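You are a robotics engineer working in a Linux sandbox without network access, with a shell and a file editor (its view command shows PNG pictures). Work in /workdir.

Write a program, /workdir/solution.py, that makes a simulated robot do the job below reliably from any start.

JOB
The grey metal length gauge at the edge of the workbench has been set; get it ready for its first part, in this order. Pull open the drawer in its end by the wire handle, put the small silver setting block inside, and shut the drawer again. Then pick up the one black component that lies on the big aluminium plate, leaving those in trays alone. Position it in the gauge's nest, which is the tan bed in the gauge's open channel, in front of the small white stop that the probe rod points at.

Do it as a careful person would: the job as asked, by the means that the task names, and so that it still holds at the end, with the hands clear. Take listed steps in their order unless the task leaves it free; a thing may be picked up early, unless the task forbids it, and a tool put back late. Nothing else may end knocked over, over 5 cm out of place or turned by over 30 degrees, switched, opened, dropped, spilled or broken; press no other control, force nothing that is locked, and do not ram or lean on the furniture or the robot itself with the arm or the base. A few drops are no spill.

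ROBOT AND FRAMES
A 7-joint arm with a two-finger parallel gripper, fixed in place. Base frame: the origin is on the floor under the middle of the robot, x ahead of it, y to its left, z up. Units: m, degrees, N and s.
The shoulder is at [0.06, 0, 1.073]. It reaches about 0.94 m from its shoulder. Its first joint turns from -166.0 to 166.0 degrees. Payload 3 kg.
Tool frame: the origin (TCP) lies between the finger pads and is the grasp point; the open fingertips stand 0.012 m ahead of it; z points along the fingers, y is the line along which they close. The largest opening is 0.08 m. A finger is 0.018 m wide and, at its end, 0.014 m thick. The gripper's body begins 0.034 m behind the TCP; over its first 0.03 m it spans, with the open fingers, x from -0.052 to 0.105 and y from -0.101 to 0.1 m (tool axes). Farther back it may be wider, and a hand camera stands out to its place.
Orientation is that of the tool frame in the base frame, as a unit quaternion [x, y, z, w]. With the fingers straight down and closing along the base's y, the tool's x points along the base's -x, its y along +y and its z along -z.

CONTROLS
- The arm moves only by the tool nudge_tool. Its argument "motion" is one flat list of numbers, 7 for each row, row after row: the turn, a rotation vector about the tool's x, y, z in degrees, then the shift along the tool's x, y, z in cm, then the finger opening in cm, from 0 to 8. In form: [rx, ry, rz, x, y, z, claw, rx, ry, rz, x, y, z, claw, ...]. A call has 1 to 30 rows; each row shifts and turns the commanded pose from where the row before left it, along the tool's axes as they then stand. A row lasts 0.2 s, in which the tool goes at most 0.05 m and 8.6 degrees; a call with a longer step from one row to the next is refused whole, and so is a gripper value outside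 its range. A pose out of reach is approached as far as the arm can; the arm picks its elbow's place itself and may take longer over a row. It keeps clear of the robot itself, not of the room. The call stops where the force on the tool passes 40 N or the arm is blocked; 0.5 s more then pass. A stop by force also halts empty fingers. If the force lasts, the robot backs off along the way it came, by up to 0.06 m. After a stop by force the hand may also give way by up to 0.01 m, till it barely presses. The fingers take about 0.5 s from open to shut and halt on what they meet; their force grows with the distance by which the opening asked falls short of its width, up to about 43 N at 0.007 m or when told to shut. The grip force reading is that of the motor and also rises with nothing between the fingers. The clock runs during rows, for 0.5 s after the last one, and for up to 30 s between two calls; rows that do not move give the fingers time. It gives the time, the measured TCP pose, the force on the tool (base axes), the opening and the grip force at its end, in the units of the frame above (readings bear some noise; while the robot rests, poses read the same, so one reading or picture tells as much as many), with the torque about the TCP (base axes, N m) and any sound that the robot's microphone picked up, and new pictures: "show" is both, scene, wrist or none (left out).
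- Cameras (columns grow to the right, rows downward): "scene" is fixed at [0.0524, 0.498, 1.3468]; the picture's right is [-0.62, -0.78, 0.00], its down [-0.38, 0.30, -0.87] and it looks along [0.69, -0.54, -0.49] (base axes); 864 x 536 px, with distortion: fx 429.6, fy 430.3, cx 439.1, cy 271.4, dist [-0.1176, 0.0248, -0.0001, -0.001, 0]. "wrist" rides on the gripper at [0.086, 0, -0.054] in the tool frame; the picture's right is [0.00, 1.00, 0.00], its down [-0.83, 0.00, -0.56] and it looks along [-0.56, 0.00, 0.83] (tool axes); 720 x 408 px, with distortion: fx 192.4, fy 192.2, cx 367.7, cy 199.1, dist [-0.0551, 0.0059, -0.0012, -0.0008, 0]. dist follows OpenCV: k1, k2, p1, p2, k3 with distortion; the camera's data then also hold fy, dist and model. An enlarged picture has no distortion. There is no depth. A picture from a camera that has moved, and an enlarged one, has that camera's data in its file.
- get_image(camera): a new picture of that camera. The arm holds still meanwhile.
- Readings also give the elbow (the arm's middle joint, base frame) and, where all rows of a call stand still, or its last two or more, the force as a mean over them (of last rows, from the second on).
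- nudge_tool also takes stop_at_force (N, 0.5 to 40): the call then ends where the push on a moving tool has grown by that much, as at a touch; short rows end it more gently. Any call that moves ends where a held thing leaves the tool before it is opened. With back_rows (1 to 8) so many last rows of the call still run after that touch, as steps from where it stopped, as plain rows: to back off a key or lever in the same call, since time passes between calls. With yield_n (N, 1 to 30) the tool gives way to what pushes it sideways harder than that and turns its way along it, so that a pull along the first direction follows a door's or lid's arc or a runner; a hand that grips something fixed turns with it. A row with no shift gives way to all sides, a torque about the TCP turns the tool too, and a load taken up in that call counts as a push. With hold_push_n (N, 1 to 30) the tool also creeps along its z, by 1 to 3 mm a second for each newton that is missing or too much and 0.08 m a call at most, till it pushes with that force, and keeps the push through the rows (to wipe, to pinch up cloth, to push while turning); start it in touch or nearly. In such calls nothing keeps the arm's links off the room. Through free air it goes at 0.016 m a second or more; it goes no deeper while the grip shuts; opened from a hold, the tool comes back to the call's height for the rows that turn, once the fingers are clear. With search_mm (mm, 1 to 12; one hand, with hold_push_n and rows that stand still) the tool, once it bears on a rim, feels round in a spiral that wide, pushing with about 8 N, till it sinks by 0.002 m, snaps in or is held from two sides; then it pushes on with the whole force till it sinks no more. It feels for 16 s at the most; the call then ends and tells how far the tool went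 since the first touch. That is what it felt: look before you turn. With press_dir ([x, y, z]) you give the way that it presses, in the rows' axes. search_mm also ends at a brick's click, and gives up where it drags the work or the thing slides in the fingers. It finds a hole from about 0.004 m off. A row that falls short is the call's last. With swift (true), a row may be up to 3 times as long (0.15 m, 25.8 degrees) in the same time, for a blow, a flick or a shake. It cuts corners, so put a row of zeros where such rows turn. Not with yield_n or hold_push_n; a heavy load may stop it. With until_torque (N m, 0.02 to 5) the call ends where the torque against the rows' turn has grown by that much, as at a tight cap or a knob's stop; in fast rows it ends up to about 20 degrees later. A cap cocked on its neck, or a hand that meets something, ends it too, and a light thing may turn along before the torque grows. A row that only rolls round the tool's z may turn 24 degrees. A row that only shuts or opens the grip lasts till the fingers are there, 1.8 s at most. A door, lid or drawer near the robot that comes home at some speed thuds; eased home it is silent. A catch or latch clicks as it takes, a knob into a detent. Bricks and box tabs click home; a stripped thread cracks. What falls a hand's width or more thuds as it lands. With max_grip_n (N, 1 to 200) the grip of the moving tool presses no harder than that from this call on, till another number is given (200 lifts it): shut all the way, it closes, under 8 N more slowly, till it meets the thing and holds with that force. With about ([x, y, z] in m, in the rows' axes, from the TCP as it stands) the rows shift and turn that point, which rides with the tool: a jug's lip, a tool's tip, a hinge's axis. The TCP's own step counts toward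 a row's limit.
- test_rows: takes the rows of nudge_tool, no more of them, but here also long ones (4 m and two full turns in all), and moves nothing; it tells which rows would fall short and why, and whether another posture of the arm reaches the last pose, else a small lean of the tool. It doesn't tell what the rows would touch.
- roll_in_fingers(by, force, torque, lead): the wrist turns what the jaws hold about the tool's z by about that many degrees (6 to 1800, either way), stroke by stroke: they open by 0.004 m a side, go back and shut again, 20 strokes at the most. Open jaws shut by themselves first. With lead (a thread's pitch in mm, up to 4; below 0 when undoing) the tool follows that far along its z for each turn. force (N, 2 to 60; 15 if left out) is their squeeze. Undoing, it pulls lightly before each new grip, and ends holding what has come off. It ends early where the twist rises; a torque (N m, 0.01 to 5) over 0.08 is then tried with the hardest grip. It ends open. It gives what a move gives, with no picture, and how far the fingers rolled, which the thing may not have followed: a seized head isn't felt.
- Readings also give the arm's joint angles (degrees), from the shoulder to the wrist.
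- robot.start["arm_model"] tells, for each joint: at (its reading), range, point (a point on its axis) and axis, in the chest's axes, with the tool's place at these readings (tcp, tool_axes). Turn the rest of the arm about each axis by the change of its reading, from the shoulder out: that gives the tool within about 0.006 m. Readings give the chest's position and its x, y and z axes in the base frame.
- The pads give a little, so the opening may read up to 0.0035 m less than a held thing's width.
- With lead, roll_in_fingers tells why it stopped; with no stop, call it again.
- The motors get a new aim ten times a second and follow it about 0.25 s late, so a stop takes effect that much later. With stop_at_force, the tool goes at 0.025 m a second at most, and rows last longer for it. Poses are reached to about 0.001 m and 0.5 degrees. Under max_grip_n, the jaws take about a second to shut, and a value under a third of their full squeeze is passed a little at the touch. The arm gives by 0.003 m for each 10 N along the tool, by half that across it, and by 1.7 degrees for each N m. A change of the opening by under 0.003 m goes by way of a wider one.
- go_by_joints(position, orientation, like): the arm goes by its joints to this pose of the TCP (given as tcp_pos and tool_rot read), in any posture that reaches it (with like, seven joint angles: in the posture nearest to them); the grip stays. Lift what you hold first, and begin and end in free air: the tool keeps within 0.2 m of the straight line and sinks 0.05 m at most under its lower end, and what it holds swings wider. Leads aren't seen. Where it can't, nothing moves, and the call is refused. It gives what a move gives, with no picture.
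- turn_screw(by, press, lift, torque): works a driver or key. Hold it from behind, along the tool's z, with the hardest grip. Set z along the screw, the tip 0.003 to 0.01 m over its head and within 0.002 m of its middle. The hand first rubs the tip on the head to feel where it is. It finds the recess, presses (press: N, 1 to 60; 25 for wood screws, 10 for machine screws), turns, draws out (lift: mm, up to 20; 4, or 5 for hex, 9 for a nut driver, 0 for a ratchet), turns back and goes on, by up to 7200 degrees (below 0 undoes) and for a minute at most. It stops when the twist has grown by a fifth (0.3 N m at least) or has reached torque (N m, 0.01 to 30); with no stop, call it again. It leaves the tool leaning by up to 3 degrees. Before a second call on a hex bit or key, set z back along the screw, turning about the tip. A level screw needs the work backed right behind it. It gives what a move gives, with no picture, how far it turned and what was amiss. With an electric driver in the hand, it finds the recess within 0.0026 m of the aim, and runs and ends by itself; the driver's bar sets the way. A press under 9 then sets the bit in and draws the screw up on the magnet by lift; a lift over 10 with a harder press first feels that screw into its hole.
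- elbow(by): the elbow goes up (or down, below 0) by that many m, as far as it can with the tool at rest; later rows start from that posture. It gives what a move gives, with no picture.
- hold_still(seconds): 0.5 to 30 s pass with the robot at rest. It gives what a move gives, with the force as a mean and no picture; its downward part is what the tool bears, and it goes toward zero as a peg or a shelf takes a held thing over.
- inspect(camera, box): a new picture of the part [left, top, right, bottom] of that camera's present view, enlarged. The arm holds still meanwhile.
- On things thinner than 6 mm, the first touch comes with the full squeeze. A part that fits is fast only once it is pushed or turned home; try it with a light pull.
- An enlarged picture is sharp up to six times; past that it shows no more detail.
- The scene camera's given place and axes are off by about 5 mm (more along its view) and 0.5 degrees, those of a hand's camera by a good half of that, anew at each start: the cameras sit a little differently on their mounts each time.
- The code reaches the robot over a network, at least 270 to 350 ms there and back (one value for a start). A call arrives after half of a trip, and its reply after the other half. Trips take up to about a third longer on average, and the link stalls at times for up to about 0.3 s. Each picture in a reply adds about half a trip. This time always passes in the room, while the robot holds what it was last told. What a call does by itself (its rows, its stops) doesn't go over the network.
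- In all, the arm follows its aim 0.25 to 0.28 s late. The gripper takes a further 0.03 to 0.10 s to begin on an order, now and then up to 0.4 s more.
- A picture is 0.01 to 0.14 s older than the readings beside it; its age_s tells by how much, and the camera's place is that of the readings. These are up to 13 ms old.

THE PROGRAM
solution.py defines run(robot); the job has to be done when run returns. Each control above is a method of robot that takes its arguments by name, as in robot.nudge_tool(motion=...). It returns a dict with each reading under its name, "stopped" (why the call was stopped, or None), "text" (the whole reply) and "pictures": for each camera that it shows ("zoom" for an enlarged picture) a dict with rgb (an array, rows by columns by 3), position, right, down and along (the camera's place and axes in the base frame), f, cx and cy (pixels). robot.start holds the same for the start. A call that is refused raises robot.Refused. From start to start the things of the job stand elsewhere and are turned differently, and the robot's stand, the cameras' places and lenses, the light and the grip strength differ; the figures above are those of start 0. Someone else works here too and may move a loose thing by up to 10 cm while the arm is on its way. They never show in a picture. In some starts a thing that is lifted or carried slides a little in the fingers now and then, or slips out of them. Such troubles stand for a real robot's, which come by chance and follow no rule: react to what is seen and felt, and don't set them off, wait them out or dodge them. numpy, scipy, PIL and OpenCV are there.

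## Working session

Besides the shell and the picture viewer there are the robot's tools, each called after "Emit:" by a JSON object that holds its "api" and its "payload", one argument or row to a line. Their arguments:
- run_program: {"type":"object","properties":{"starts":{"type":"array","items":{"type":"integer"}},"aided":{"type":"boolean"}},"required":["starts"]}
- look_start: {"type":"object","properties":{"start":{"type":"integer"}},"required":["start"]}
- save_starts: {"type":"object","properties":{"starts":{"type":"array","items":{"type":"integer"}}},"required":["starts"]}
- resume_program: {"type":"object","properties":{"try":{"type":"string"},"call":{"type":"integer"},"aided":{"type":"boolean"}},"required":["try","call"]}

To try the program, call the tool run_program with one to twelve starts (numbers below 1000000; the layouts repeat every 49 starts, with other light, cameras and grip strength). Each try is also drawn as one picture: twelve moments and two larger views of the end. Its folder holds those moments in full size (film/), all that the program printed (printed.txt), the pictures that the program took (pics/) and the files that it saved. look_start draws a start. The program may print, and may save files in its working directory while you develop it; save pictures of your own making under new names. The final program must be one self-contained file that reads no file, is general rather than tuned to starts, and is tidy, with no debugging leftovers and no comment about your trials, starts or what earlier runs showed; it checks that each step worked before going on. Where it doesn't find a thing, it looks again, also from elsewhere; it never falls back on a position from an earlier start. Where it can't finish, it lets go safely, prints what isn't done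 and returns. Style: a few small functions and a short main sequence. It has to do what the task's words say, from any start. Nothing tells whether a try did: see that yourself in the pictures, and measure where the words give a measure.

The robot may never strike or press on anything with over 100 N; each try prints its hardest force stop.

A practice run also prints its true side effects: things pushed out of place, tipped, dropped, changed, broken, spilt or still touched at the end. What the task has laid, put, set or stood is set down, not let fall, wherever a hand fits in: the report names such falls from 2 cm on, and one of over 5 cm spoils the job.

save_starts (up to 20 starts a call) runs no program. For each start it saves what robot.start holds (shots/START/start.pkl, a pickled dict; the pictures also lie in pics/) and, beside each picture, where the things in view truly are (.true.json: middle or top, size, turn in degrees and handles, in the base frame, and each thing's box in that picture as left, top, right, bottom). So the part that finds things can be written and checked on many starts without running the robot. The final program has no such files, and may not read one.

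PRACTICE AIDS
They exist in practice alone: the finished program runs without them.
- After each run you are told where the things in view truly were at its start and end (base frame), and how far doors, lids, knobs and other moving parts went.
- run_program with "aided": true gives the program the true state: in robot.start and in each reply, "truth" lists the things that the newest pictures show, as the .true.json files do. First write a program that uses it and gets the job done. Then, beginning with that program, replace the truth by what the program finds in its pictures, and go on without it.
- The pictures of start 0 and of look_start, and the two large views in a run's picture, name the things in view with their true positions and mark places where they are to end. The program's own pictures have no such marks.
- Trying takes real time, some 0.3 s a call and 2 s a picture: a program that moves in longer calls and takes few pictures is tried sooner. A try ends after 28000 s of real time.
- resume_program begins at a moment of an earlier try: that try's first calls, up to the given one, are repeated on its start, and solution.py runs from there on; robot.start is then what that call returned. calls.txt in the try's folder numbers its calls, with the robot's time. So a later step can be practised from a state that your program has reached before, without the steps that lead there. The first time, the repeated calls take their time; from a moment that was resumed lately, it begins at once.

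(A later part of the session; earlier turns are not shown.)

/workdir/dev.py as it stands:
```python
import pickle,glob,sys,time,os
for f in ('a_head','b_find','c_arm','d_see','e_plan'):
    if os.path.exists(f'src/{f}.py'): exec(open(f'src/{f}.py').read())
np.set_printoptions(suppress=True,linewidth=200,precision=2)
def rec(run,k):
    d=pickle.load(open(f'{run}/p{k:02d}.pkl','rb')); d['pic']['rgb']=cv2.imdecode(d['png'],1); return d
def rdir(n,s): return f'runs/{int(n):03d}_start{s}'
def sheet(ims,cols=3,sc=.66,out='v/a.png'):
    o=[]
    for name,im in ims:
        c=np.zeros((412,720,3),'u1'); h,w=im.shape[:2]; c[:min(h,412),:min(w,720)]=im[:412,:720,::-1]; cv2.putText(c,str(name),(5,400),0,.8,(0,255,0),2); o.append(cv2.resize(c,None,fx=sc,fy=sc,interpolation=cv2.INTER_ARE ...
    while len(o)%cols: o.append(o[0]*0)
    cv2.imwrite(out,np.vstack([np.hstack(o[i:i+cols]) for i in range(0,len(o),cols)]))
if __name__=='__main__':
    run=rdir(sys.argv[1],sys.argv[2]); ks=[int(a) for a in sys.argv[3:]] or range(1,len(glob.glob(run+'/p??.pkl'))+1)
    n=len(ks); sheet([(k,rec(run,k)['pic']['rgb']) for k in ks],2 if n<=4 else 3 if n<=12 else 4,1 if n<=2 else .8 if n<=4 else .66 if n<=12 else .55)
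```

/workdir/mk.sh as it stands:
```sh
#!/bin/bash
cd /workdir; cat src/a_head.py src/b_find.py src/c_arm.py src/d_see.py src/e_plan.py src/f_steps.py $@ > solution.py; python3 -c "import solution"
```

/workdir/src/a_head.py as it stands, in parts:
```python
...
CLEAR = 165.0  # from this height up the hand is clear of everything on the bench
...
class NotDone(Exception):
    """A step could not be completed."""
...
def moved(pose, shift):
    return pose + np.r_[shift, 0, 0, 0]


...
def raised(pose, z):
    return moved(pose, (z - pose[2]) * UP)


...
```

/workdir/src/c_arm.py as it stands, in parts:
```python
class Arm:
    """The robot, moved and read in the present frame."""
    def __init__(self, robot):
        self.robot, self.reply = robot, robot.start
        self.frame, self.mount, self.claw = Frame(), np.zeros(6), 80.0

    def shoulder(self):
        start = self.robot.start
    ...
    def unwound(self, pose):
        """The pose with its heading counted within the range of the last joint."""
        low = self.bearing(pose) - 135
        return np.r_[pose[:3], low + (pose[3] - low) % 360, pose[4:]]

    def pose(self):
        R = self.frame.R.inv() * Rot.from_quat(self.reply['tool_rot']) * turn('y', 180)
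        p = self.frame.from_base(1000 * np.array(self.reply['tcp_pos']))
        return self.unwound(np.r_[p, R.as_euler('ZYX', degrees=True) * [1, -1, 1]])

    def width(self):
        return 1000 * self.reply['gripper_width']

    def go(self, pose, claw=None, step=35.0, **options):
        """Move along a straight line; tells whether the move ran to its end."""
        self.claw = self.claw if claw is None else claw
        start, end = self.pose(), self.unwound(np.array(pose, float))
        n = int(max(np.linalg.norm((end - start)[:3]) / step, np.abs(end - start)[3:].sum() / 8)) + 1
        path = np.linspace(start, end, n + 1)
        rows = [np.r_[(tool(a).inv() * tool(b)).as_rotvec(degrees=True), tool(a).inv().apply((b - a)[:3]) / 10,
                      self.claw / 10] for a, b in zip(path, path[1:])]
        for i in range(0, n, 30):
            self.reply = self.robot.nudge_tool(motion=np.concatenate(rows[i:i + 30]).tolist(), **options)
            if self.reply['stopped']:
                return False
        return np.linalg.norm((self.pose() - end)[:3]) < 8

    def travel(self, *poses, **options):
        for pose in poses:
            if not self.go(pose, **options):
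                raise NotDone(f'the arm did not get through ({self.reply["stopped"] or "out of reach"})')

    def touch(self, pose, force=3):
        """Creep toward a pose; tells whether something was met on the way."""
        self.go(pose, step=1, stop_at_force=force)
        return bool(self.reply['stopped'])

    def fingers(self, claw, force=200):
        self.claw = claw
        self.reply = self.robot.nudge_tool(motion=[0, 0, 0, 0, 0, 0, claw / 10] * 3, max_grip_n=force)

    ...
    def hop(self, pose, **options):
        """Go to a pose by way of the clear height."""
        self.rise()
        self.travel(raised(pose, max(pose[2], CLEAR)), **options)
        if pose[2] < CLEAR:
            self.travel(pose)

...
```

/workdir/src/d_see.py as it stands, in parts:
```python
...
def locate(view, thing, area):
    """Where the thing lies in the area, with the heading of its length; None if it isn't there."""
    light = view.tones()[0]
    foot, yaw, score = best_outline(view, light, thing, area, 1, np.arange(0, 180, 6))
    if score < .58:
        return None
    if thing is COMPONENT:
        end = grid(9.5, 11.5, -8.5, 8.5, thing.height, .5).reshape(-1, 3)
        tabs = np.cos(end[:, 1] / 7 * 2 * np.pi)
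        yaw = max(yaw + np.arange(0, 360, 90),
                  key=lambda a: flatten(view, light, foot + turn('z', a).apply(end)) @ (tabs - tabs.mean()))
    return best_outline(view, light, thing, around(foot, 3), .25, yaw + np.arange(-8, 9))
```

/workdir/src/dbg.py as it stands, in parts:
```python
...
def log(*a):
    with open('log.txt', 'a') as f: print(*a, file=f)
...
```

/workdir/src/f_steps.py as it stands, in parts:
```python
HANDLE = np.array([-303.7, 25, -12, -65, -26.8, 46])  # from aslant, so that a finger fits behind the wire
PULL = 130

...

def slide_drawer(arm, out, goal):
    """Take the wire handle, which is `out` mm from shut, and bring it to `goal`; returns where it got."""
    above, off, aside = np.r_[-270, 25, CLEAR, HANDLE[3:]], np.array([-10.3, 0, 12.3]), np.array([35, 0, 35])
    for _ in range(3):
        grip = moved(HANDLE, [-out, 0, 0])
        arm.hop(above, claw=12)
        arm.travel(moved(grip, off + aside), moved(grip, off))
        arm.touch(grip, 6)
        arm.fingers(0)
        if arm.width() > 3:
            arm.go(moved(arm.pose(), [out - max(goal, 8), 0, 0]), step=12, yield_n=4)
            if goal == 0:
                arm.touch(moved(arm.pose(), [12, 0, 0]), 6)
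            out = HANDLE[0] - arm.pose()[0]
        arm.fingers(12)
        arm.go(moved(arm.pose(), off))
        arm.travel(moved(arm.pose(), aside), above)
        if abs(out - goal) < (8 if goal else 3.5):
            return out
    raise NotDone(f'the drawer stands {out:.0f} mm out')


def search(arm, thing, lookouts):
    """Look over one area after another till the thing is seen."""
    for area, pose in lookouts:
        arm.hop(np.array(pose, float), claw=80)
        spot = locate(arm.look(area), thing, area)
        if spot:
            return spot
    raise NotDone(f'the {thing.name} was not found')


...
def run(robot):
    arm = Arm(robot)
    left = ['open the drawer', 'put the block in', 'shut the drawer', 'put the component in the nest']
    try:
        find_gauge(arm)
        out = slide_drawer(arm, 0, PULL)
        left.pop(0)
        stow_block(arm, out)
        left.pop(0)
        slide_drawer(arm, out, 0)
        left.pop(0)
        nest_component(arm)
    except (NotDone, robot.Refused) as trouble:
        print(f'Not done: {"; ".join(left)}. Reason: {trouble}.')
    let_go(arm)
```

```bash
cd /workdir && cut -c1-210 runs/019_start0/log.txt | sed -n '9,200p'
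```

```text
  [9] pic 4 find_gauge
  [10] nudge t23 [-268.9   25.2  164.2] [-65.  -26.9  45.9] F [ 0.2 -0.6  0.9] w12.3/0 [-16  -1 -29 137  59  65  -5]  
  [11] nudge t24 [-278.4   24.3   33.9] [-65.  -27.   45.9] F [-0.5 -0.3  0.5] w12.3/0 [-18  18 -27 136  73  64 -24]  
  [12] nudge t26 [-316.2   24.5    0.2] [-64.7 -26.6  46.3] F [-0.6 -0.4 -0.7] w12.3/0 [-18  21 -29 140  75  65 -32]  
  [13] nudge t30 [-304.1   25.4   -8.7] [-64.8 -26.8  45.9] F [-2.5  0.   0.7] w11.9/0 [-18  23 -28 138  77  65 -31] stopped in row 18: the force on the tool changed by as much as was asked; the commanded pose 
  [14] nudge t32 [-305.4   25.2   -9.6] [-65.1 -27.   45.9] F [-4.9  1.1 -0.1] w7.6/43 [-18  23 -28 138  77  65 -31]  
  [15] nudge t35 [-433.3   25.6   -9.8] [-65.1 -26.9  46.1] F [ 0.9  0.2 -0.1] w7.6/43 [-24  16 -36 150  67  66 -41]  
  [16] nudge t37 [-433.3   25.4   -8.4] [-65.1 -26.9  46.1] F [0.4 0.3 0. ] w12.2/0 [-24  16 -36 150  66  66 -40]  
  [17] nudge t38 [-443.8   24.8    2.8] [-65.1 -26.8  46.1] F [-0.3  0.   0. ] w12.2/0 [-24  13 -38 152  63  66 -39]  
  [18] nudge t39 [-409.2   25.6   38.7] [-65.1 -26.9  45.9] F [ 0.4 -0.3 -0.5] w12.2/0 [-22   6 -37 151  61  65 -31]  
  [19] nudge t41 [-268.5   24.8  165.5] [-65.1 -26.9  45.9] F [0.2 0.1 0.7] w12.2/0 [-14  -1 -30 137  59  65  -5]  
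  [20] nudge t46 [-180.8   24.8  162.9] [-0.2  0.3  0. ] F [-0.3  0.3  0.6] w80.2/0 [ -3   7 -22 122   4  51 -27]  
  [21] pic 5 search
  locate setting block [-272  -88  -52  102    1] (array([-255.2,    4. ,    1. ]), 174, 0.8)
  [22] nudge t49 [-254.3    5.6  167.7] [-5.9  0.  -0.1] F [0.2 0.5 0.3] w31.7/0 [ -5  -3 -24 133  -2  50 -23]  
  [23] nudge t50 [-258.1    4.    69.9] [-5.9 -0.1 -0.1] F [-0.1 -0.1  0.1] w31.7/0 [ -6   8 -23 137   6  35 -28]  
  [24] pic 6 take
  locate setting block [-267. -243.   -8.   16.    1.] (array([-255.2,    4. ,    1. ]), 174, 0.91)
  [25] nudge t52 [-254.1    4.1   24.6] [-5.9 -0.2 -0. ] F [ 0.1  1.1 -0.6] w31.7/0 [ -8  15 -21 137  11  30 -32]  
  [26] nudge t56 [-254.     1.9   13.3] [-5.9 -0.1 -0.1] F [0.6 0.6 0.6] w31.7/0 [ -8  17 -20 136  12  28 -33] stopped in row 11: the force on the tool changed by as much as was asked; the commanded pose now li
  [27] nudge t57 [-255.     2.5   17.8] [-5.9 -0.1 -0.1] F [0.5 0.3 0.2] w31.7/0 [ -8  16 -21 137  12  29 -32]  
  [28] nudge t59 [-254.8    2.6   17.7] [-5.9 -0.1 -0.1] F [-0.8  0.  -0.4] w18.9/22 [ -8  16 -21 137  12  29 -32]  
  [29] nudge t60 [-255.2    4.    26.2] [-5.9  0.1  0.3] F [-0.5  0.2 -0.9] w18.9/22 [ -8  15 -21 137  11  30 -32]  
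  [30] nudge t62 [-340.    26.1   26.3] [-0.3 -0.   0.1] F [ 0.3  0.5 -0.6] w18.9/22 [ -9   4 -24 153   4  24 -36]  
  [31] nudge t63 [-340.1   24.8  -29.4] [ 0.2 -0.  -0.5] F [0.4 0.3 1. ] w18.9/23 [-12  15 -18 152  16  15 -45]  
  [32] nudge t66 [-339.2   24.7  -36.2] [ 0.3 -0.1 -0.5] F [ 0.5 -0.5 -1.7] w18.9/22 [-13  16 -17 151  17  14 -46] stopped in row 10: the force on the tool changed by as much as was asked; the commanded pose no
  [33] nudge t68 [-339.3   24.7  -36.2] [ 0.3 -0.1 -0.5] F [-1.1  0.3 -0.1] w30.0/0 [-13  16 -17 151  17  14 -46]  
  [34] nudge t70 [-341.    22.2  162.5] [ 0.3 -0.  -0.5] F [ 0.5 -0.5  0.1] w30.0/0 [ -9 -18 -24 148 -10  48 -26]  
  [35] nudge t71 [-299.9   24.2  165.9] [-0.4 -0.3  0.3] F [-1.1 -0.4  0.4] w80.1/0 [ -6 -11 -24 142  -6  49 -26]  
  [36] nudge t73 [-299.5   25.2   98.4] [ 0.2  0.3 -0.1] F [0.4 0.3 1. ] w80.1/0 [ -6  -3 -25 146  -2  37 -29]  
  [37] pic 7 search
  locate setting block [-390. -290.  -25.   75.  -54.] (array([-339.6,   25.2,  -54. ]), 0, 0.68)
  [38] nudge t75 [-300.5   27.   165.8] [ 0.2  0.5 -0.2] F [-0.2 -0.3  0.3] w80.1/0 [ -7 -12 -24 143  -6  48 -26]  
  [39] nudge t79 [-268.5   23.4  166.8] [-65.  -26.9  45.9] F [ 0.1  0.6 -0.2] w12.0/0 [-13  -1 -32 137  59  65  -5]  
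  [40] nudge t81 [-409.2   28.7   32.3] [-64.9 -26.8  46.1] F [ 0.  -0.7  0.6] w12.0/0 [-20   8 -38 151  62  65 -32]  
  [41] nudge t83 [-442.7   22.6    1.6] [-65.1 -26.8  46.1] F [-0.2 -0.6  0. ] w12.0/0 [-23  14 -38 151  64  67 -40]  
  [42] nudge t86 [-434.7   23.4   -7.6] [-65.1 -26.8  45.9] F [0.1 0.5 1.1] w12.0/0 [-23  16 -37 150  66  67 -40] stopped in row 14: the force on the tool changed by as much as was asked; the commanded pose now
  [43] nudge t88 [-435.4   23.5   -7.1] [-65.3 -26.8  46. ] F [ 0.8 -1.2  0.8] w7.1/43 [-23  16 -37 150  66  67 -40]  
  [44] nudge t91 [-314.2   23.4   -7.1] [-65.5 -26.9  45.8] F [-0.6 -3.5 -0.5] w7.1/44 [-18  22 -28 139  76  65 -32]  
  [45] nudge t94 [-307.5   23.4   -7.3] [-65.5 -26.9  45.8] F [-0.7 -4.2 -0.8] w7.1/44 [-18  22 -28 138  76  65 -31] stopped in row 10: the force on the tool changed by as much as was asked; the commanded pose 
  [46] nudge t97 [-307.5   23.4   -7.3] [-65.5 -26.9  45.8] F [ 0.7 -0.2  0.1] w12.4/0 [-18  22 -28 138  76  65 -31]  
  [47] nudge t98 [-317.4   23.6    5.3] [-64.9 -26.9  45.7] F [ 1.1  0.1 -0.1] w12.4/0 [-18  20 -29 140  74  65 -30]  
  [48] nudge t99 [-283.1   26.7   40.8] [-65.  -26.9  45.6] F [0.1 0.7 0.7] w12.4/0 [-16  16 -28 138  72  64 -23]  
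  [49] nudge t101 [-272.    24.3  164.2] [-65.1 -26.5  45.8] F [ 0.2  0.6 -0.1] w12.4/0 [-15  -2 -30 138  59  64  -5]  
  [50] nudge t102 [-269.6   25.   165.5] [-64.9 -26.5  46.3] F [ 0.2 -0.9 -0.1] w12.4/0 [-14  -2 -30 138  60  64  -5]  
  [51] nudge t104 [-284.1   29.4   34.4] [-65.  -27.   46.3] F [-0.5  0.6 -1.5] w12.4/0 [-17  17 -28 138  74  64 -24]  
  [52] nudge t105 [-317.8   23.8    0. ] [-65.3 -26.8  46. ] F [0.6 0.3 0.2] w12.4/0 [-19  20 -28 140  75  65 -31]  
  [53] nudge t109 [-306.7   21.6   -9.7] [-64.8 -26.8  45.8] F [ 1.  -0.4  0. ] w12.4/0 [-19  23 -27 137  76  65 -31]  
  [54] nudge t111 [-306.6   21.7   -9.5] [-64.9 -27.1  45.8] F [-1.2  0.6  3.9] w7.5/43 [-19  23 -27 137  76  65 -31]  
  [55] nudge t112 [-309.8   21.8   -9.9] [-64.9 -27.1  45.8] F [ 1.  -1.7  3.6] w7.5/43 [-19  23 -27 138  76  65 -32]  
  [56] nudge t114 [-305.4   21.6   -9.9] [-64.9 -27.2  46. ] F [-1.   1.6  3.8] w7.5/43 [-19  23 -27 137  76  65 -31] stopped in row 8: the force on the tool changed by as much as was asked; the commanded pose 
  [57] nudge t116 [-305.6   21.7  -11. ] [-64.9 -27.2  46. ] F [0.6 0.6 0.1] w12.3/0 [-19  24 -27 137  76  65 -31]  
  [58] nudge t117 [-317.4   22.9    2.3] [-65.1 -27.1  46. ] F [0.3 1.1 0.4] w12.3/0 [-19  20 -28 139  74  65 -30]  
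  [59] nudge t119 [-282.6   22.4   37. ] [-64.9 -27.2  46. ] F [ 0.1 -0.3  0. ] w12.3/0 [-17  17 -28 137  72  64 -24]  
  [60] nudge t121 [-267.2   23.4  165.7] [-65.  -26.7  45.7] F [-0.2  0.3 -0.2] w12.3/0 [-15  -1 -29 137  59  65  -5]  
  [61] nudge t124 [ -21.4 -108.1  164.8] [-50.   19.7  -0.1] F [ 0.3 -0.4  0. ] w80.2/0 [ -2  38 -32  88  16  42  15]  
  [62] pic 8 search
  locate component [ -35  145 -298  -72   33] (array([  63.2, -116.2,   33. ]), 232, 0.61)
  plan Grasp(quarter=1, twist=0, pitch=15, roll=0, shift=0) [ -12.  -100.6   53.9  270.    15.     0. ] z 56
  [63] nudge t127 [  53.6 -107.1  164.3] [-38.1  15.    0.1] F [-1.2 -0.5  0.2] w37.0/0 [-12  54 -24  55  18  60   6]  
  [64] nudge t129 [  54.5 -108.9  101.7] [-37.6  15.4  -0.2] F [ 0.2 -0.5  0.7] w37.0/0 [-12  57 -23  58  19  53   5]  
  [65] pic 9 take
  locate component [  51.   75. -128. -104.   33.] (array([  63.5, -115.8,   33. ]), 233, 0.82)
  plan Grasp(quarter=1, twist=0, pitch=15, roll=0, shift=0) [ -12.  -100.6   53.9  270.    15.     0. ] z 56
  [66] nudge t131 [  62.4 -115.    58.4] [-37.2  15.2   0.4] F [-0.7 -0.7  1.1] w37.0/0 [-15  64 -21  52  19  52   5]  
  [67] nudge t135 [  64.  -115.5   47.2] [-37.1  15.   -0. ] F [-0.1  0.4 -0.7] w37.0/0 [-15  65 -21  51  19  52   5] stopped in row 14: the force on the tool changed by as much as was asked; the commanded pose
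  [68] nudge t136 [  64.  -115.6   48.2] [-37.1  15.   -0.2] F [ 0.5 -0.2 -0.1] w37.0/0 [-15  65 -21  51  19  52   5]  
  [69] nudge t138 [  64.  -115.6   48.3] [-37.1  15.   -0.2] F [ 0.2  0.3 -1. ] w25.2/23 [-15  65 -21  51  19  52   5]  
  [70] nudge t139 [  63.8 -117.2   56. ] [-37.1  14.9  -0.2] F [ 0.4 -1.4  0.3] w25.2/23 [-15  65 -21  50  19  53   5]  
  [71] nudge t141 [-12.  -99.7  55.1] [-89.7  14.6  -0.1] F [-0.2  0.6  0.3] w25.2/23 [  0  55 -37  75  20  52  56]  
  [72] nudge t142 [ -13.  -101.4   56.2] [-90.1  15.1   0.2] F [ 0.4 -0.2 -0.3] w25.2/23 [  1  55 -37  76  20  52  57]  
  [73] nudge t144 [-11.3 -99.3  52.9] [-90.1  15.    0.1] F [ 0.8  0.3 -0.3] w25.2/23 [  1  55 -37  75  20  52  57]  
  [74] nudge t146 [-11.4 -99.8  48.2] [-90.1  15.    0.1] F [-0.1  0.1  0.4] w25.2/24 [  0  55 -37  75  20  51  57] stopped in row 10: the force on the tool changed by as much as was asked; the commanded pose n
  [75] nudge t148 [-11.4 -99.8  48.2] [-90.1  15.    0.1] F [ 1.2  0.  -0.7] w31.2/0 [  0  55 -37  75  20  51  57]  
  [76] nudge t150 [-10.6 -99.7 164.7] [-90.1  15.    0. ] F [-0.9  1.3 -0.7] w31.2/0 [  1  47 -39  71  16  62  57]  
  [77] nudge t152 [ -19.3 -109.9  165.3] [-49.8  20.3   0.1] F [ 0.5  0.3 -0.5] w80.1/0 [ -3  37 -30  88  14  41  15]  
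  [78] pic 10 search
  locate component [ -35  145 -298  -72   33] (array([-11.2, -99.5,  33. ]), 180, 0.74)
  plan Grasp(quarter=2, twist=0, pitch=0, roll=0, shift=0) [  0.    0.   23.3 360.    0.    3. ] z 55
  [79] nudge t156 [ -12.7 -100.4  165.3] [ 0.2 -0.2  0. ] F [-0.1 -0.3 -0.5] w36.1/0 [-18  47 -16  59  12  75 -32]  
  [80] nudge t157 [ -11.1 -100.3  101. ] [-0.1 -0.2  0. ] F [ 0.1 -0.6  0.6] w36.1/0 [-18  50 -15  63  12  68 -33]  
  [81] pic 11 take
  locate component [ -23.    1. -112.  -88.   33.] (array([ -11., -100.,   33.]), 180, 0.96)
  plan Grasp(quarter=2, twist=0, pitch=0, roll=0, shift=0) [  0.    0.   23.3 360.    0.    3. ] z 55
  [82] nudge t160 [ -11.  -101.1   58.1] [-0.1  0.3  0.1] F [-0.5 -0.4  0.1] w36.1/0 [-19  53 -14  65  13  63 -33]  
  [83] nudge t163 [-11.  -97.4  45.5] [-0.1  0.2  0.1] F [-0.5  0.7  1.5] w36.0/0 [-18  54 -14  66  13  61 -33] stopped in row 14: the force on the tool changed by as much as was asked; the commanded pose now l
  [84] nudge t164 [-11.6 -97.9  46.8] [-0.1 -0.1 -0.3] F [-0.3 -0.2 -0.3] w36.1/0 [-18  54 -14  66  13  62 -33]  
  [85] nudge t167 [-11.5 -97.9  46.9] [-0.1 -0.1 -0.3] F [-0.3 -0.8 -1. ] w23.3/25 [-18  54 -14  66  13  62 -33]  
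  [86] nudge t168 [-10.7 -99.8  55.1] [-0.1  0.   0.3] F [ 0.   0.7 -0.5] w23.3/24 [-19  53 -14  65  13  63 -33]  
  [87] nudge t169 [-12.1 -99.6  55.1] [-0.1 -0.   2.9] F [-1.  -1.1  0.1] w23.3/25 [-20  54 -13  63  14  65 -34]  
  [88] nudge t171 [ 1.9 -0.4 55.1] [-0.1 -0.   2.9] F [ 0.5 -0.9 -0.6] w23.3/25 [-12  47 -12  76  13  59 -27]  
  [89] nudge t172 [ 0.  -0.9 23.6] [-0.1  0.3  3.3] F [ 0.3  0.  -0.6] w23.3/25 [-13  49 -11  77  14  56 -28]  
  [90] nudge t175 [-1.1 -0.6 16.5] [-0.1  0.2  3.2] F [0.  0.5 1.4] w23.3/24 [-13  50 -11  77  14  56 -28] stopped in row 9: the force on the tool changed by as much as was asked; the commanded pose now lies on
  [91] nudge t177 [-1.8 -0.3 16.5] [-0.1  0.3  3.2] F [ 0.3 -1.1 -0.7] w30.1/0 [-13  49 -11  78  14  55 -28]  
  [92] nudge t179 [ -1.5   0.9 161.5] [-0.1  0.2  3.2] F [0.5 0.4 0.3] w30.1/0 [-12  39 -12  73  11  70 -26]  
  [93] nudge t181 [-18.8   0.3 167.3] [ 0.4 14.8  0.1] F [-0.5  0.7  0.4] w80.1/0 [-12  27 -11  96  15  44 -31]  
  [94] nudge t182 [-21.6  -1.6  92.3] [-0.2 14.9  0. ] F [0.2 1.  0.1] w80.1/0 [-13  33  -9  98  17  36 -33]  
  [95] pic 12 search
  locate component [-50  40 -30  35   0] (array([-1.5, -0.2,  0. ]), 180, 0.74)
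  [96] nudge t184 [-22.8  -2.3 163. ] [-0.1 14.7  0. ] F [ 0.1 -1.4 -1. ] w80.1/0 [-12  27 -11  97  15  44 -31]  
```

```bash
cd /workdir && cut -c1-260 runs/019_start33/log.txt | sed -n '9,200p'
```

```text
  [9] pic 4 find_gauge
  [10] nudge t21 [-269.5   25.1  164.3] [-64.7 -26.9  45.8] F [ 0.  -1.1 -0.2] w12.0/0 [ 24 -34 -81 144  21  56  11]  
  [11] nudge t23 [-278.9   26.3   35.6] [-64.7 -26.7  46.2] F [ 0.5 -0.2  0.4] w12.0/0 [  47  -39 -109  145   18   42    0]  
  [12] nudge t24 [-315.1   25.6   -0.3] [-65.5 -26.8  45.7] F [0.3 0.6 1. ] w12.0/0 [  46  -40 -115  147   15   40   -3]  
  [13] nudge t28 [-303.2   23.6  -10.2] [-64.9 -26.6  46.2] F [-1.7  0.9  2.1] w12.0/0 [  50  -42 -118  145   14   39   -3]  
  [14] nudge t30 [-303.6   23.4  -11. ] [-64.9 -26.6  46.2] F [-2.3  1.2  1.1] w7.4/45 [  50  -43 -118  145   14   39   -3]  
  [15] nudge t33 [-433.    23.1  -10.9] [-65.  -26.5  46.4] F [ 1.4 -4.   0.1] w7.4/44 [  30  -35 -118  151   10   49  -14]  
  [16] nudge t35 [-432.8   23.1   -9.7] [-65.1 -26.8  46. ] F [0.8 0.4 0.4] w12.5/0 [  30  -34 -117  151   10   49  -13]  
  [17] nudge t36 [-443.8   23.8    1.4] [-65.2 -26.7  45.9] F [-0.1  0.   0.6] w12.4/0 [  26  -32 -114  152   10   52  -14]  
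  [18] nudge t37 [-408.2   24.3   36.7] [-65.2 -26.8  45.6] F [-0.6 -0.9  0.9] w12.4/0 [  23  -29 -104  152   16   53  -11]  
  [19] nudge t39 [-267.7   22.7  167.6] [-64.8 -26.9  46.2] F [-0.3  0.   0.1] w12.4/0 [ 22 -28 -79 143  28  58   6]  
  [20] nudge t44 [-181.6   27.1  164.2] [0.1 0.1 0. ] F [-0.2  0.6  0.3] w80.2/0 [ 41 -13 -74 134 -17  50 -22]  
  [21] pic 5 search
  locate setting block [-272  -88  -52  102    1] (array([-149.8,   33.8,    1. ]), 120, 0.8)
  [22] nudge t48 [-150.5   33.4  164.3] [-59.9   0.1   0.1] F [0.8 0.4 0.5] w31.8/0 [ 37   0 -69 130   0  50  28]  
  [23] nudge t49 [-149.7   33.1   68.6] [-59.9   0.1   0.1] F [ 0.7 -0.2  0. ] w31.8/0 [ 27  20 -58 133  26  40  10]  
  [24] pic 6 take
  locate setting block [-162. -138.   22.   46.    1.] (array([-149.8,   34.5,    1. ]), 120, 0.85)
  [25] nudge t51 [-149.7   33.3   24.2] [-59.9  -0.1  -0.1] F [ 0.2  0.5 -0.8] w31.8/0 [ 20  25 -50 132  34  36   5]  
  [26] nudge t55 [-151.    35.7   13.3] [-59.9  -0.1  -0.1] F [ 0.2 -0.6  0.9] w31.8/0 [ 19  26 -48 132  36  34   4] stopped in row 14: the force on the tool changed by as much as was asked; the commanded pose now lies on the row's line, as far along as the to
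  [27] nudge t56 [-150.5   37.1   17.2] [-59.9  -0.1  -0.1] F [ 0.2  0.7 -0.3] w31.8/0 [ 20  26 -49 133  35  35   4]  
  [28] nudge t58 [-150.6   36.9   17. ] [-59.9  -0.1  -0.1] F [0.4 0.8 0.4] w18.9/22 [ 20  26 -49 133  35  35   4]  
  [29] nudge t59 [-149.4   34.5   26.9] [-59.9  -0.1  -0.1] F [ 0.1 -0.7 -0.8] w18.9/21 [ 20  25 -50 132  34  36   5]  
  [30] nudge t62 [-339.2   24.8   26.9] [-0.5  0.  -0.1] F [ 0.4  0.4 -0.6] w18.9/21 [ 12  -5 -63 160 -12  22 -39]  
  [31] nudge t63 [-338.9   25.1  -31.1] [-0.   0.  -0.1] F [ 0.8  0.  -1.7] w18.9/21 [  2  15 -41 157  40  15 -77]  
  [32] nudge t66 [-339.2   24.6  -37. ] [ 0.1 -0.   0. ] F [ 0.2 -0.2 -0.5] w18.9/21 [  0  16 -38 156  43  15 -79] stopped in row 9: the force on the tool changed by as much as was asked; the commanded pose now lies on the row's line, as far along as the tool 
  [33] nudge t68 [-339.2   24.5  -37. ] [ 0.1 -0.   0. ] F [-0.5  0.6 -0.2] w29.8/0 [  0  16 -38 156  43  15 -79]  
  [34] nudge t70 [-340.1   22.8  166.3] [0.2 0.2 0. ] F [-0.2 -0.6  0.4] w29.8/0 [ -2 -35 -47 154 -30  55 -25]  
  [35] nudge t72 [-297.6   25.8  164.1] [-0.  -0.   0.1] F [-0.2  0.5 -0.6] w79.8/0 [  4 -27 -48 150 -25  52 -24]  
  [36] nudge t73 [-300.4   24.4  100.4] [-0.  -0.1  0.2] F [-0.6 -1.  -0.3] w79.8/0 [  7 -18 -54 154 -23  39 -27]  
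  [37] pic 7 search
  locate setting block [-389. -289.  -25.   75.  -54.] (array([-337. ,   23.8,  -54. ]), 0, 0.74)
  [38] nudge t75 [-299.1   26.4  163.8] [-0.  -0.   0.1] F [-1.4 -0.5  0.1] w79.8/0 [  4 -28 -48 150 -26  52 -24]  
  [39] nudge t80 [-271.6   24.6  166.4] [-65.  -26.7  45.8] F [-0.1 -0.2 -0.2] w12.1/0 [ 11 -15 -69 142  40  65  -4]  
  [40] nudge t82 [-407.7   25.1   34. ] [-64.9 -26.6  46.2] F [0.7 0.1 0.1] w12.1/0 [  32  -20 -110  151   28   57  -20]  
  [41] nudge t83 [-444.3   24.6    1.3] [-64.9 -26.7  46.1] F [ 0.4 -0.8 -0.3] w12.1/0 [  34  -25 -120  151   20   54  -22]  
  [42] nudge t87 [-438.1   25.2   -5.6] [-65.1 -26.7  46. ] F [-0.7  0.2  1.3] w12.0/0 [  36  -27 -121  151   19   52  -21] stopped in row 13: the force on the tool changed by as much as was asked; the commanded pose now lies on the row's line, as far along as
  [43] nudge t88 [-436.6   25.7   -2.6] [-64.7 -26.7  46.5] F [-0.1  0.8  0.6] w0.1/0 [  35  -27 -120  151   20   53  -21] stopped in row 1: the force on the tool passed its limit at 43 N (the readings are from after the stop); the commanded pose is now the me
  [44] nudge t89 [-436.5   25.7   -2.5] [-64.7 -26.8  46.4] F [-0.1 -0.4 -0.1] w12.1/0 [  35  -27 -120  151   20   52  -21]  
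  [45] nudge t90 [-447.2   25.6   10.1] [-64.9 -26.7  46.3] F [ 0.2  0.7 -0.4] w12.1/0 [  31  -23 -117  152   21   56  -22]  
  [46] nudge t92 [-412.3   26.6   44.4] [-64.9 -26.8  46.2] F [0.2 0.2 0. ] w12.1/0 [  27  -18 -106  151   29   59  -21]  
  [47] nudge t94 [-268.4   23.3  165.8] [-64.8 -26.8  46.1] F [ 0.2  0.4 -0.1] w12.1/0 [ 12 -14 -70 141  41  66  -4]  
  [48] nudge t95 [-270.7   25.5  164.4] [-64.8 -26.8  46.1] F [ 0.4 -0.1 -0.1] w12.1/0 [ 12 -14 -70 142  41  65  -4]  
  [49] nudge t97 [-408.5   25.2   34.3] [-64.8 -26.8  46.3] F [ 0.2 -0.2 -0.3] w12.1/0 [  32  -20 -110  151   27   57  -21]  
  [50] nudge t98 [-443.3   25.8    2.3] [-65.1 -26.6  45.6] F [0.6 0.7 0.5] w12.1/0 [  34  -24 -119  152   20   54  -22]  
  [51] nudge t102 [-437.7   24.9   -5.4] [-65.2 -26.8  45.8] F [-0.3 -0.5  2.5] w12.2/1 [  36  -27 -121  151   19   52  -20] stopped in row 13: the force on the tool changed by as much as was asked; the commanded pose now lies on the row's line, as far along a
  [52] nudge t104 [-438.7   24.8   -5.5] [-65.2 -26.8  45.6] F [ 0.3 -0.6  1.2] w0.1/33 [  36  -27 -121  151   19   52  -21]  
  [53] nudge t105 [-438.6   24.7   -6.4] [-65.2 -26.8  45.6] F [-0.4 -0.5  0.3] w12.0/0 [  36  -27 -121  151   19   52  -20]  
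  [54] nudge t106 [-448.9   25.4    6.7] [-65.4 -26.8  45.7] F [-0.3 -0.7 -0.4] w12.0/0 [  32  -24 -118  152   20   55  -22]  
  [55] nudge t108 [-414.7   25.6   41.3] [-65.3 -26.8  45.5] F [ 0.   0.4 -0.3] w12.0/0 [  28  -18 -107  152   28   58  -21]  
  [56] nudge t110 [-270.7   25.3  166. ] [-65.  -26.9  45.9] F [0.3 0.  0.8] w12.0/0 [ 11 -14 -69 142  40  65  -4]  
  [57] nudge t111 [-269.9   24.3  164.5] [-64.9 -26.8  46.2] F [-1.2 -0.2  0.4] w12.0/0 [ 12 -14 -70 142  41  66  -4]  
  [58] nudge t113 [-408.2   24.2   35.7] [-64.9 -26.9  46.4] F [-0.3 -0.9  1.1] w12.0/0 [  32  -20 -111  151   28   58  -21]  
  [59] nudge t114 [-443.2   25.    -0.6] [-65.  -26.7  46. ] F [0.5 0.7 0.2] w12.0/0 [  35  -25 -120  151   20   53  -22]  
  [60] nudge t117 [-436.5   24.8   -6.2] [-65.  -26.7  45.9] F [-0.1  0.1  0.6] w12.0/0 [  36  -27 -121  151   20   52  -21] stopped in row 10: the force on the tool changed by as much as was asked; the commanded pose now lies on the row's line, as far along a
  [61] nudge t119 [-437.6   26.2   -6.2] [-65.  -26.7  45.9] F [ 0.1  0.3 -0.2] w0.0/34 [  36  -26 -121  151   20   52  -21]  
  [62] nudge t121 [-437.6   26.2   -6.2] [-65.  -26.7  45.9] F [ 0.5  0.1 -0.8] w11.9/0 [  36  -26 -121  151   20   52  -21]  
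  [63] nudge t122 [-447.1   25.3    6. ] [-65.2 -26.6  45.8] F [-0.1 -0.3 -0.1] w11.9/0 [  33  -23 -118  152   21   55  -22]  
  [64] nudge t123 [-413.7   24.6   40.2] [-65.2 -26.6  45.6] F [-0.4 -0.1 -1. ] w11.9/0 [  29  -18 -108  151   28   58  -21]  
  [65] nudge t125 [-270.1   24.4  164.9] [-64.8 -26.9  46.1] F [ 0.4 -0.6 -0.6] w11.9/0 [ 12 -14 -71 142  40  65  -4]  
```

View /workdir/runs/019_start0/film.png

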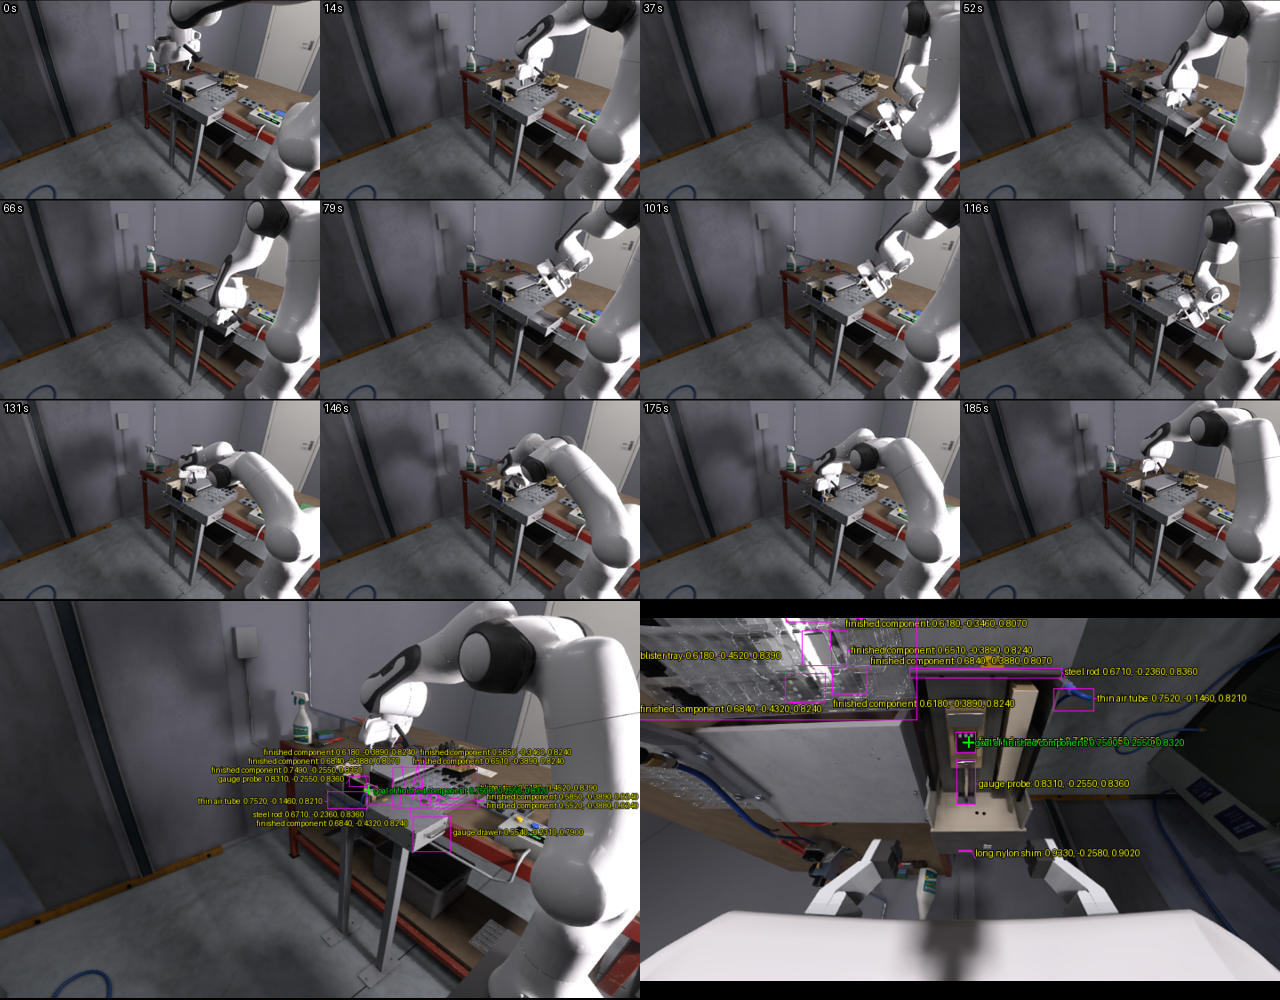

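```bash
cd /workdir && python3 -c "
from dev import *
for k in (5,6,7):
    d=rec('runs/019_start33',k); print(d['truth']['gauge drawer']['now'], d['frame'], d['mount'])
print(d['reply'])
"; head -c 2500 runs/019_start33/calls.txt
```

```text
0.1258 (np.float64(649.7081883574214), np.float64(-306.2119091319095), np.float64(-0.21308135636069797)) [ 1.35  0.04  5.62 -0.03  0.08  0.03]
0.1258 (np.float64(649.7081883574214), np.float64(-306.2119091319095), np.float64(-0.21308135636069797)) [ 1.35  0.04  5.62 -0.03  0.08  0.03]
0.1257 (np.float64(649.7081883574214), np.float64(-306.2119091319095), np.float64(-0.21308135636069797)) [ 1.35  0.04  5.62 -0.03  0.08  0.03]
{'stopped': None, 'text': "t: 73.0\ntcp_pos: [0.3494, -0.2807, 0.9324]\ntool_rot: [0.002, 1.0, 0.002, -0.001]\ncontact_force: [-0.6, -1.0, -0.3]\ntorque: [0.02, -0.03, 0.0]\ngripper_width: 0.0798\nfinger_force: 0.0\njoint angles: [7.3, -17.7, -54.2, 153.6, -22.8, 39.4, -27.4]\nelbow: [0.0211, -0.0725, 1.3906]\njoints allow a turn about the tool's z of: [160.0, -210.0]\nchest position: [-0.0002, 0.0, 1.0729]\nchest axes: [[1.0, 0.0, 0.0001], [0.0, 1.0, 0.0], [-0.0001, 0.0, 1.0]]", 't': 73.0, 'tcp_pos': [0.3494, -0.2807, 0.9324], 'tool_rot': [0.002, 1.0, 0.002, -0.001], 'contact_force': [-0.6, -1.0, -0.3], 'torque': [0.02, -0.03, 0.0], 'gripper_width': 0.0798, 'finger_force': 0.0, 'joint angles': [7.3, -17.7, -54.2, 153.6, -22.8, 39.4, -27.4], 'elbow': [0.0211, -0.0725, 1.3906], "joints allow a turn about the tool's z of": [160.0, -210.0], 'chest position': [-0.0002, 0.0, 1.0729], 'chest axes': [[1.0, 0.0, 0.0001], [0.0, 1.0, 0.0], [-0.0001, 0.0, 1.0]]}
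1 2.4 s nudge_tool
2 2.8 s get_image
3 4.5 s elbow
4 8.8 s nudge_tool
5 9.1 s inspect
6 12.7 s nudge_tool
7 13.0 s inspect
8 16.5 s nudge_tool
9 16.8 s inspect
10 21.1 s nudge_tool
11 22.8 s nudge_tool
12 24.1 s nudge_tool
13 28.5 s nudge_tool
14 30.1 s nudge_tool
15 33.2 s nudge_tool
16 34.9 s nudge_tool
17 36.0 s nudge_tool
18 37.2 s nudge_tool
19 39.4 s nudge_tool
20 43.9 s nudge_tool
21 44.3 s inspect
22 47.5 s nudge_tool
23 49.0 s nudge_tool
24 49.3 s inspect
25 51.0 s nudge_tool
26 54.6 s nudge_tool
27 55.7 s nudge_tool
28 57.7 s nudge_tool
29 58.8 s nudge_tool
30 61.8 s nudge_tool
31 63.3 s nudge_tool
32 66.0 s nudge_tool
33 67.6 s nudge_tool
34 70.0 s nudge_tool
35 71.8 s nudge_tool
36 73.0 s nudge_tool
37 73.4 s inspect
38 75.3 s nudge_tool
39 79.8 s nudge_tool
40 81.9 s nudge_tool
41 83.2 s nudge_tool
42 86.8 s nudge_tool
43 87.9 s nudge_tool
44 89.4 s nudge_tool
45 90.5 s nudge_tool
46 91.8 s nudge_tool
47 93.9 s nudge_tool
48 95.0 s nudge_tool
49 97.2 s nudge_tool
50 98.5 s nudge_tool
51 101.9 s nudge_tool
52 103.6 s nudge_tool
53 105.3 s nudge_tool
54 106.5 s nudge_tool
55 107.8 s nudge_tool
56 109.8 s nudge_tool
57 110.9 s nudge_tool
58 113.0 s nudge_tool
59 114.3 s nudge_tool
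60 117.1 s nudge_tool
61 118.8 s nudge_tool
62 120.8 s nudge_tool
63 121.9 s nudge_tool
64 123.2 s nudge_tool
65 125.2 s nudge_tool
```

```bash
cd /workdir && python3 - <<'E'
p='src/f_steps.py'; s=open(p).read()
a,b=s.index('def slide_drawer'),s.index('def search')
s=s[:a]+'''def open_drawer(arm):
    """Grip the wire handle and pull; returns how far the drawer came out."""
    off, aside = np.array([-10.3, 0, 12.3]), np.array([35, 0, 35])
    arm.hop(moved(HANDLE, off + aside), claw=13)
    for miss in (0, 0, 1.5, -1.5, 3, -3):
        grip = moved(HANDLE, [miss, 0, 0])
        arm.travel(moved(grip, off))
        arm.touch(grip, 6)
        if arm.pose()[2] - grip[2] < 4:
            arm.fingers(0)
            if arm.width() > 4:
                break
            arm.fingers(13)
    else:
        arm.travel(moved(HANDLE, off), moved(HANDLE, off + aside))
        raise NotDone('the handle could not be gripped')
    shut = arm.pose()
    arm.go(moved(shut, [-PULL, 0, 0]), step=12, yield_n=4)
    out = shut[0] - arm.pose()[0]
    arm.fingers(12)
    arm.go(moved(arm.pose(), off))
    arm.travel(moved(arm.pose(), aside))
    if out < PULL - 25:
        raise NotDone(f'the drawer came out by {out:.0f} mm only')
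    return out


def shut_drawer(arm, out):
    """Ease the drawer home with one finger on its handle."""
    arm.hop(moved(PUSH, [-out - 15, 0, 0]), claw=70, over=-270)
    arm.go(moved(PUSH, [-20, 0, 0]), step=10, stop_at_force=15)
    home = arm.touch(moved(PUSH, [8, 0, 0]), 6) and arm.pose()[0] > PUSH[0] - 4
    arm.go(moved(arm.pose(), [-15, 0, 0]))
    if not home:
        raise NotDone('the drawer did not go home')


'''+s[b:]
s=s.replace("arm.hop(moved(PUSH, [-out - 15, 0, 0]), claw=70, over=-270)","""arm.hop(moved(PUSH, [0, 0, 45]), claw=70)
    arm.travel(moved(PUSH, [-out - 15, 0, 45]), moved(PUSH, [-out - 15, 0, 0]))""")
s=s.replace("""    arm.travel(moved(arm.pose(), aside))
""","""    arm.travel(moved(arm.pose(), aside), raised(HANDLE, CLEAR))
""")
s=s.replace("PULL = 130","PUSH = moved(HANDLE, [25.7, 0, 18.7])  # the wide-open hand's lower finger lies against the wire\nPULL = 130")
s=s.replace("slide_drawer(arm, 0, PULL)","open_drawer(arm)").replace("slide_drawer(arm, out, 0)","shut_drawer(arm, out)")
open(p,'w').write(s)
p='src/c_arm.py'; s=open(p).read()
s=s.replace("""np.zeros(6), 80.0
""","""np.zeros(6), 80.0
        self.slack = np.zeros(3)  # how far the commanded place lies from the measured one
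""")
s=s.replace("start, end = self.pose(), self.unwound(np.array(pose, float))","start, end = moved(self.pose(), self.slack), self.unwound(np.array(pose, float))")
s=s.replace("""            if self.reply['stopped']:
                return False
        return np.linalg.norm((self.pose() - end)[:3]) < 8
""","""            if self.reply['stopped']:
                break
        miss = (end - self.pose())[:3]
        arrived = not self.reply['stopped'] and np.linalg.norm(miss) < 8
        self.slack = .7 * np.clip(miss, -2, 2) * arrived
        return arrived
""")
open(p,'w').write(s)
p='src/d_see.py'; s=open(p).read(); s=s.replace("score < .58","score < .52"); open(p,'w').write(s)
E
cat >> src/dbg.py <<'E'
_bo = best_outline
def best_outline(view, light, thing, area, step, yaws):
    s = _bo(view, light, thing, area, step, yaws)
    if step == 1: log(f'  coarse {s.score:.2f}', s.foot)
    return s
_go = Arm.go
def _go2(self, pose, *a, **k):
    r = _go(self, pose, *a, **k)
    if r: log('     miss', (self.pose() - self.unwound(np.array(pose, float)))[:3].round(1))
    return r
Arm.go = _go2
E
./mk.sh src/dbg.py
cat > lg.py <<'E'
import sys,glob,re
run=glob.glob(f'runs/{int(sys.argv[1]):03d}_start{sys.argv[2]}')[0]
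a,b=(int(sys.argv[3]),int(sys.argv[4])) if len(sys.argv)>3 else (0,999)
n=0
for l in open(run+'/log.txt'):
    m=re.match(r'\s*\[(\d+)\]',l)
    if m: n=int(m[1])
    if a<=n<=b and 'miss' not in l:
        l=re.sub(r'the force on the tool changed.*','TOUCH',l); l=re.sub(r'\s+',' ',l).replace('nudge ','').replace('[ ','[').replace(' ]',']')
        print(l[:230])
E
cat > sm.py <<'E'
import sys,glob,re,numpy as np
M=[]
for n in sys.argv[1:]:
  for run in sorted(glob.glob(f'runs/{int(n):03d}_start*')):
    L=open(run+'/log.txt').read().splitlines(); o=[]
    for i,l in enumerate(L):
        if 'miss' in l: M.append([float(x) for x in re.findall(r'-?[\d.]+',l)])
        if 'coarse' in l: sc=l.split()[1]
        if 'locate' in l:
            t=l.split(']',1)[1]; w=re.findall(r'-?\d+\.?\d*',t)
            o.append(('B' if 'block' in l else 'C')+(f'({float(w[0]):.0f},{float(w[1]):.0f},{w[3]})' if w else '-')+sc[1:])
        if 'plan G' in l and 'take' in ''.join(L[max(i-3,0):i]): o.append('g'+','.join(re.findall(r'=(-?\d+)',l)))
        if 'stopped' in l and 'changed by as much' not in l: o.append('!!'+re.match(r'\s*(\[\d+\])',l)[1]+l[l.index('stopped'):][:90])
    print(run[5:],' '.join(o),open(run+'/printed.txt').read().strip())
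M=np.array(M); print('miss std',M.std(0).round(2),'99%',np.percentile(abs(M),99,0).round(1))
E
```

```text
(no output)
```

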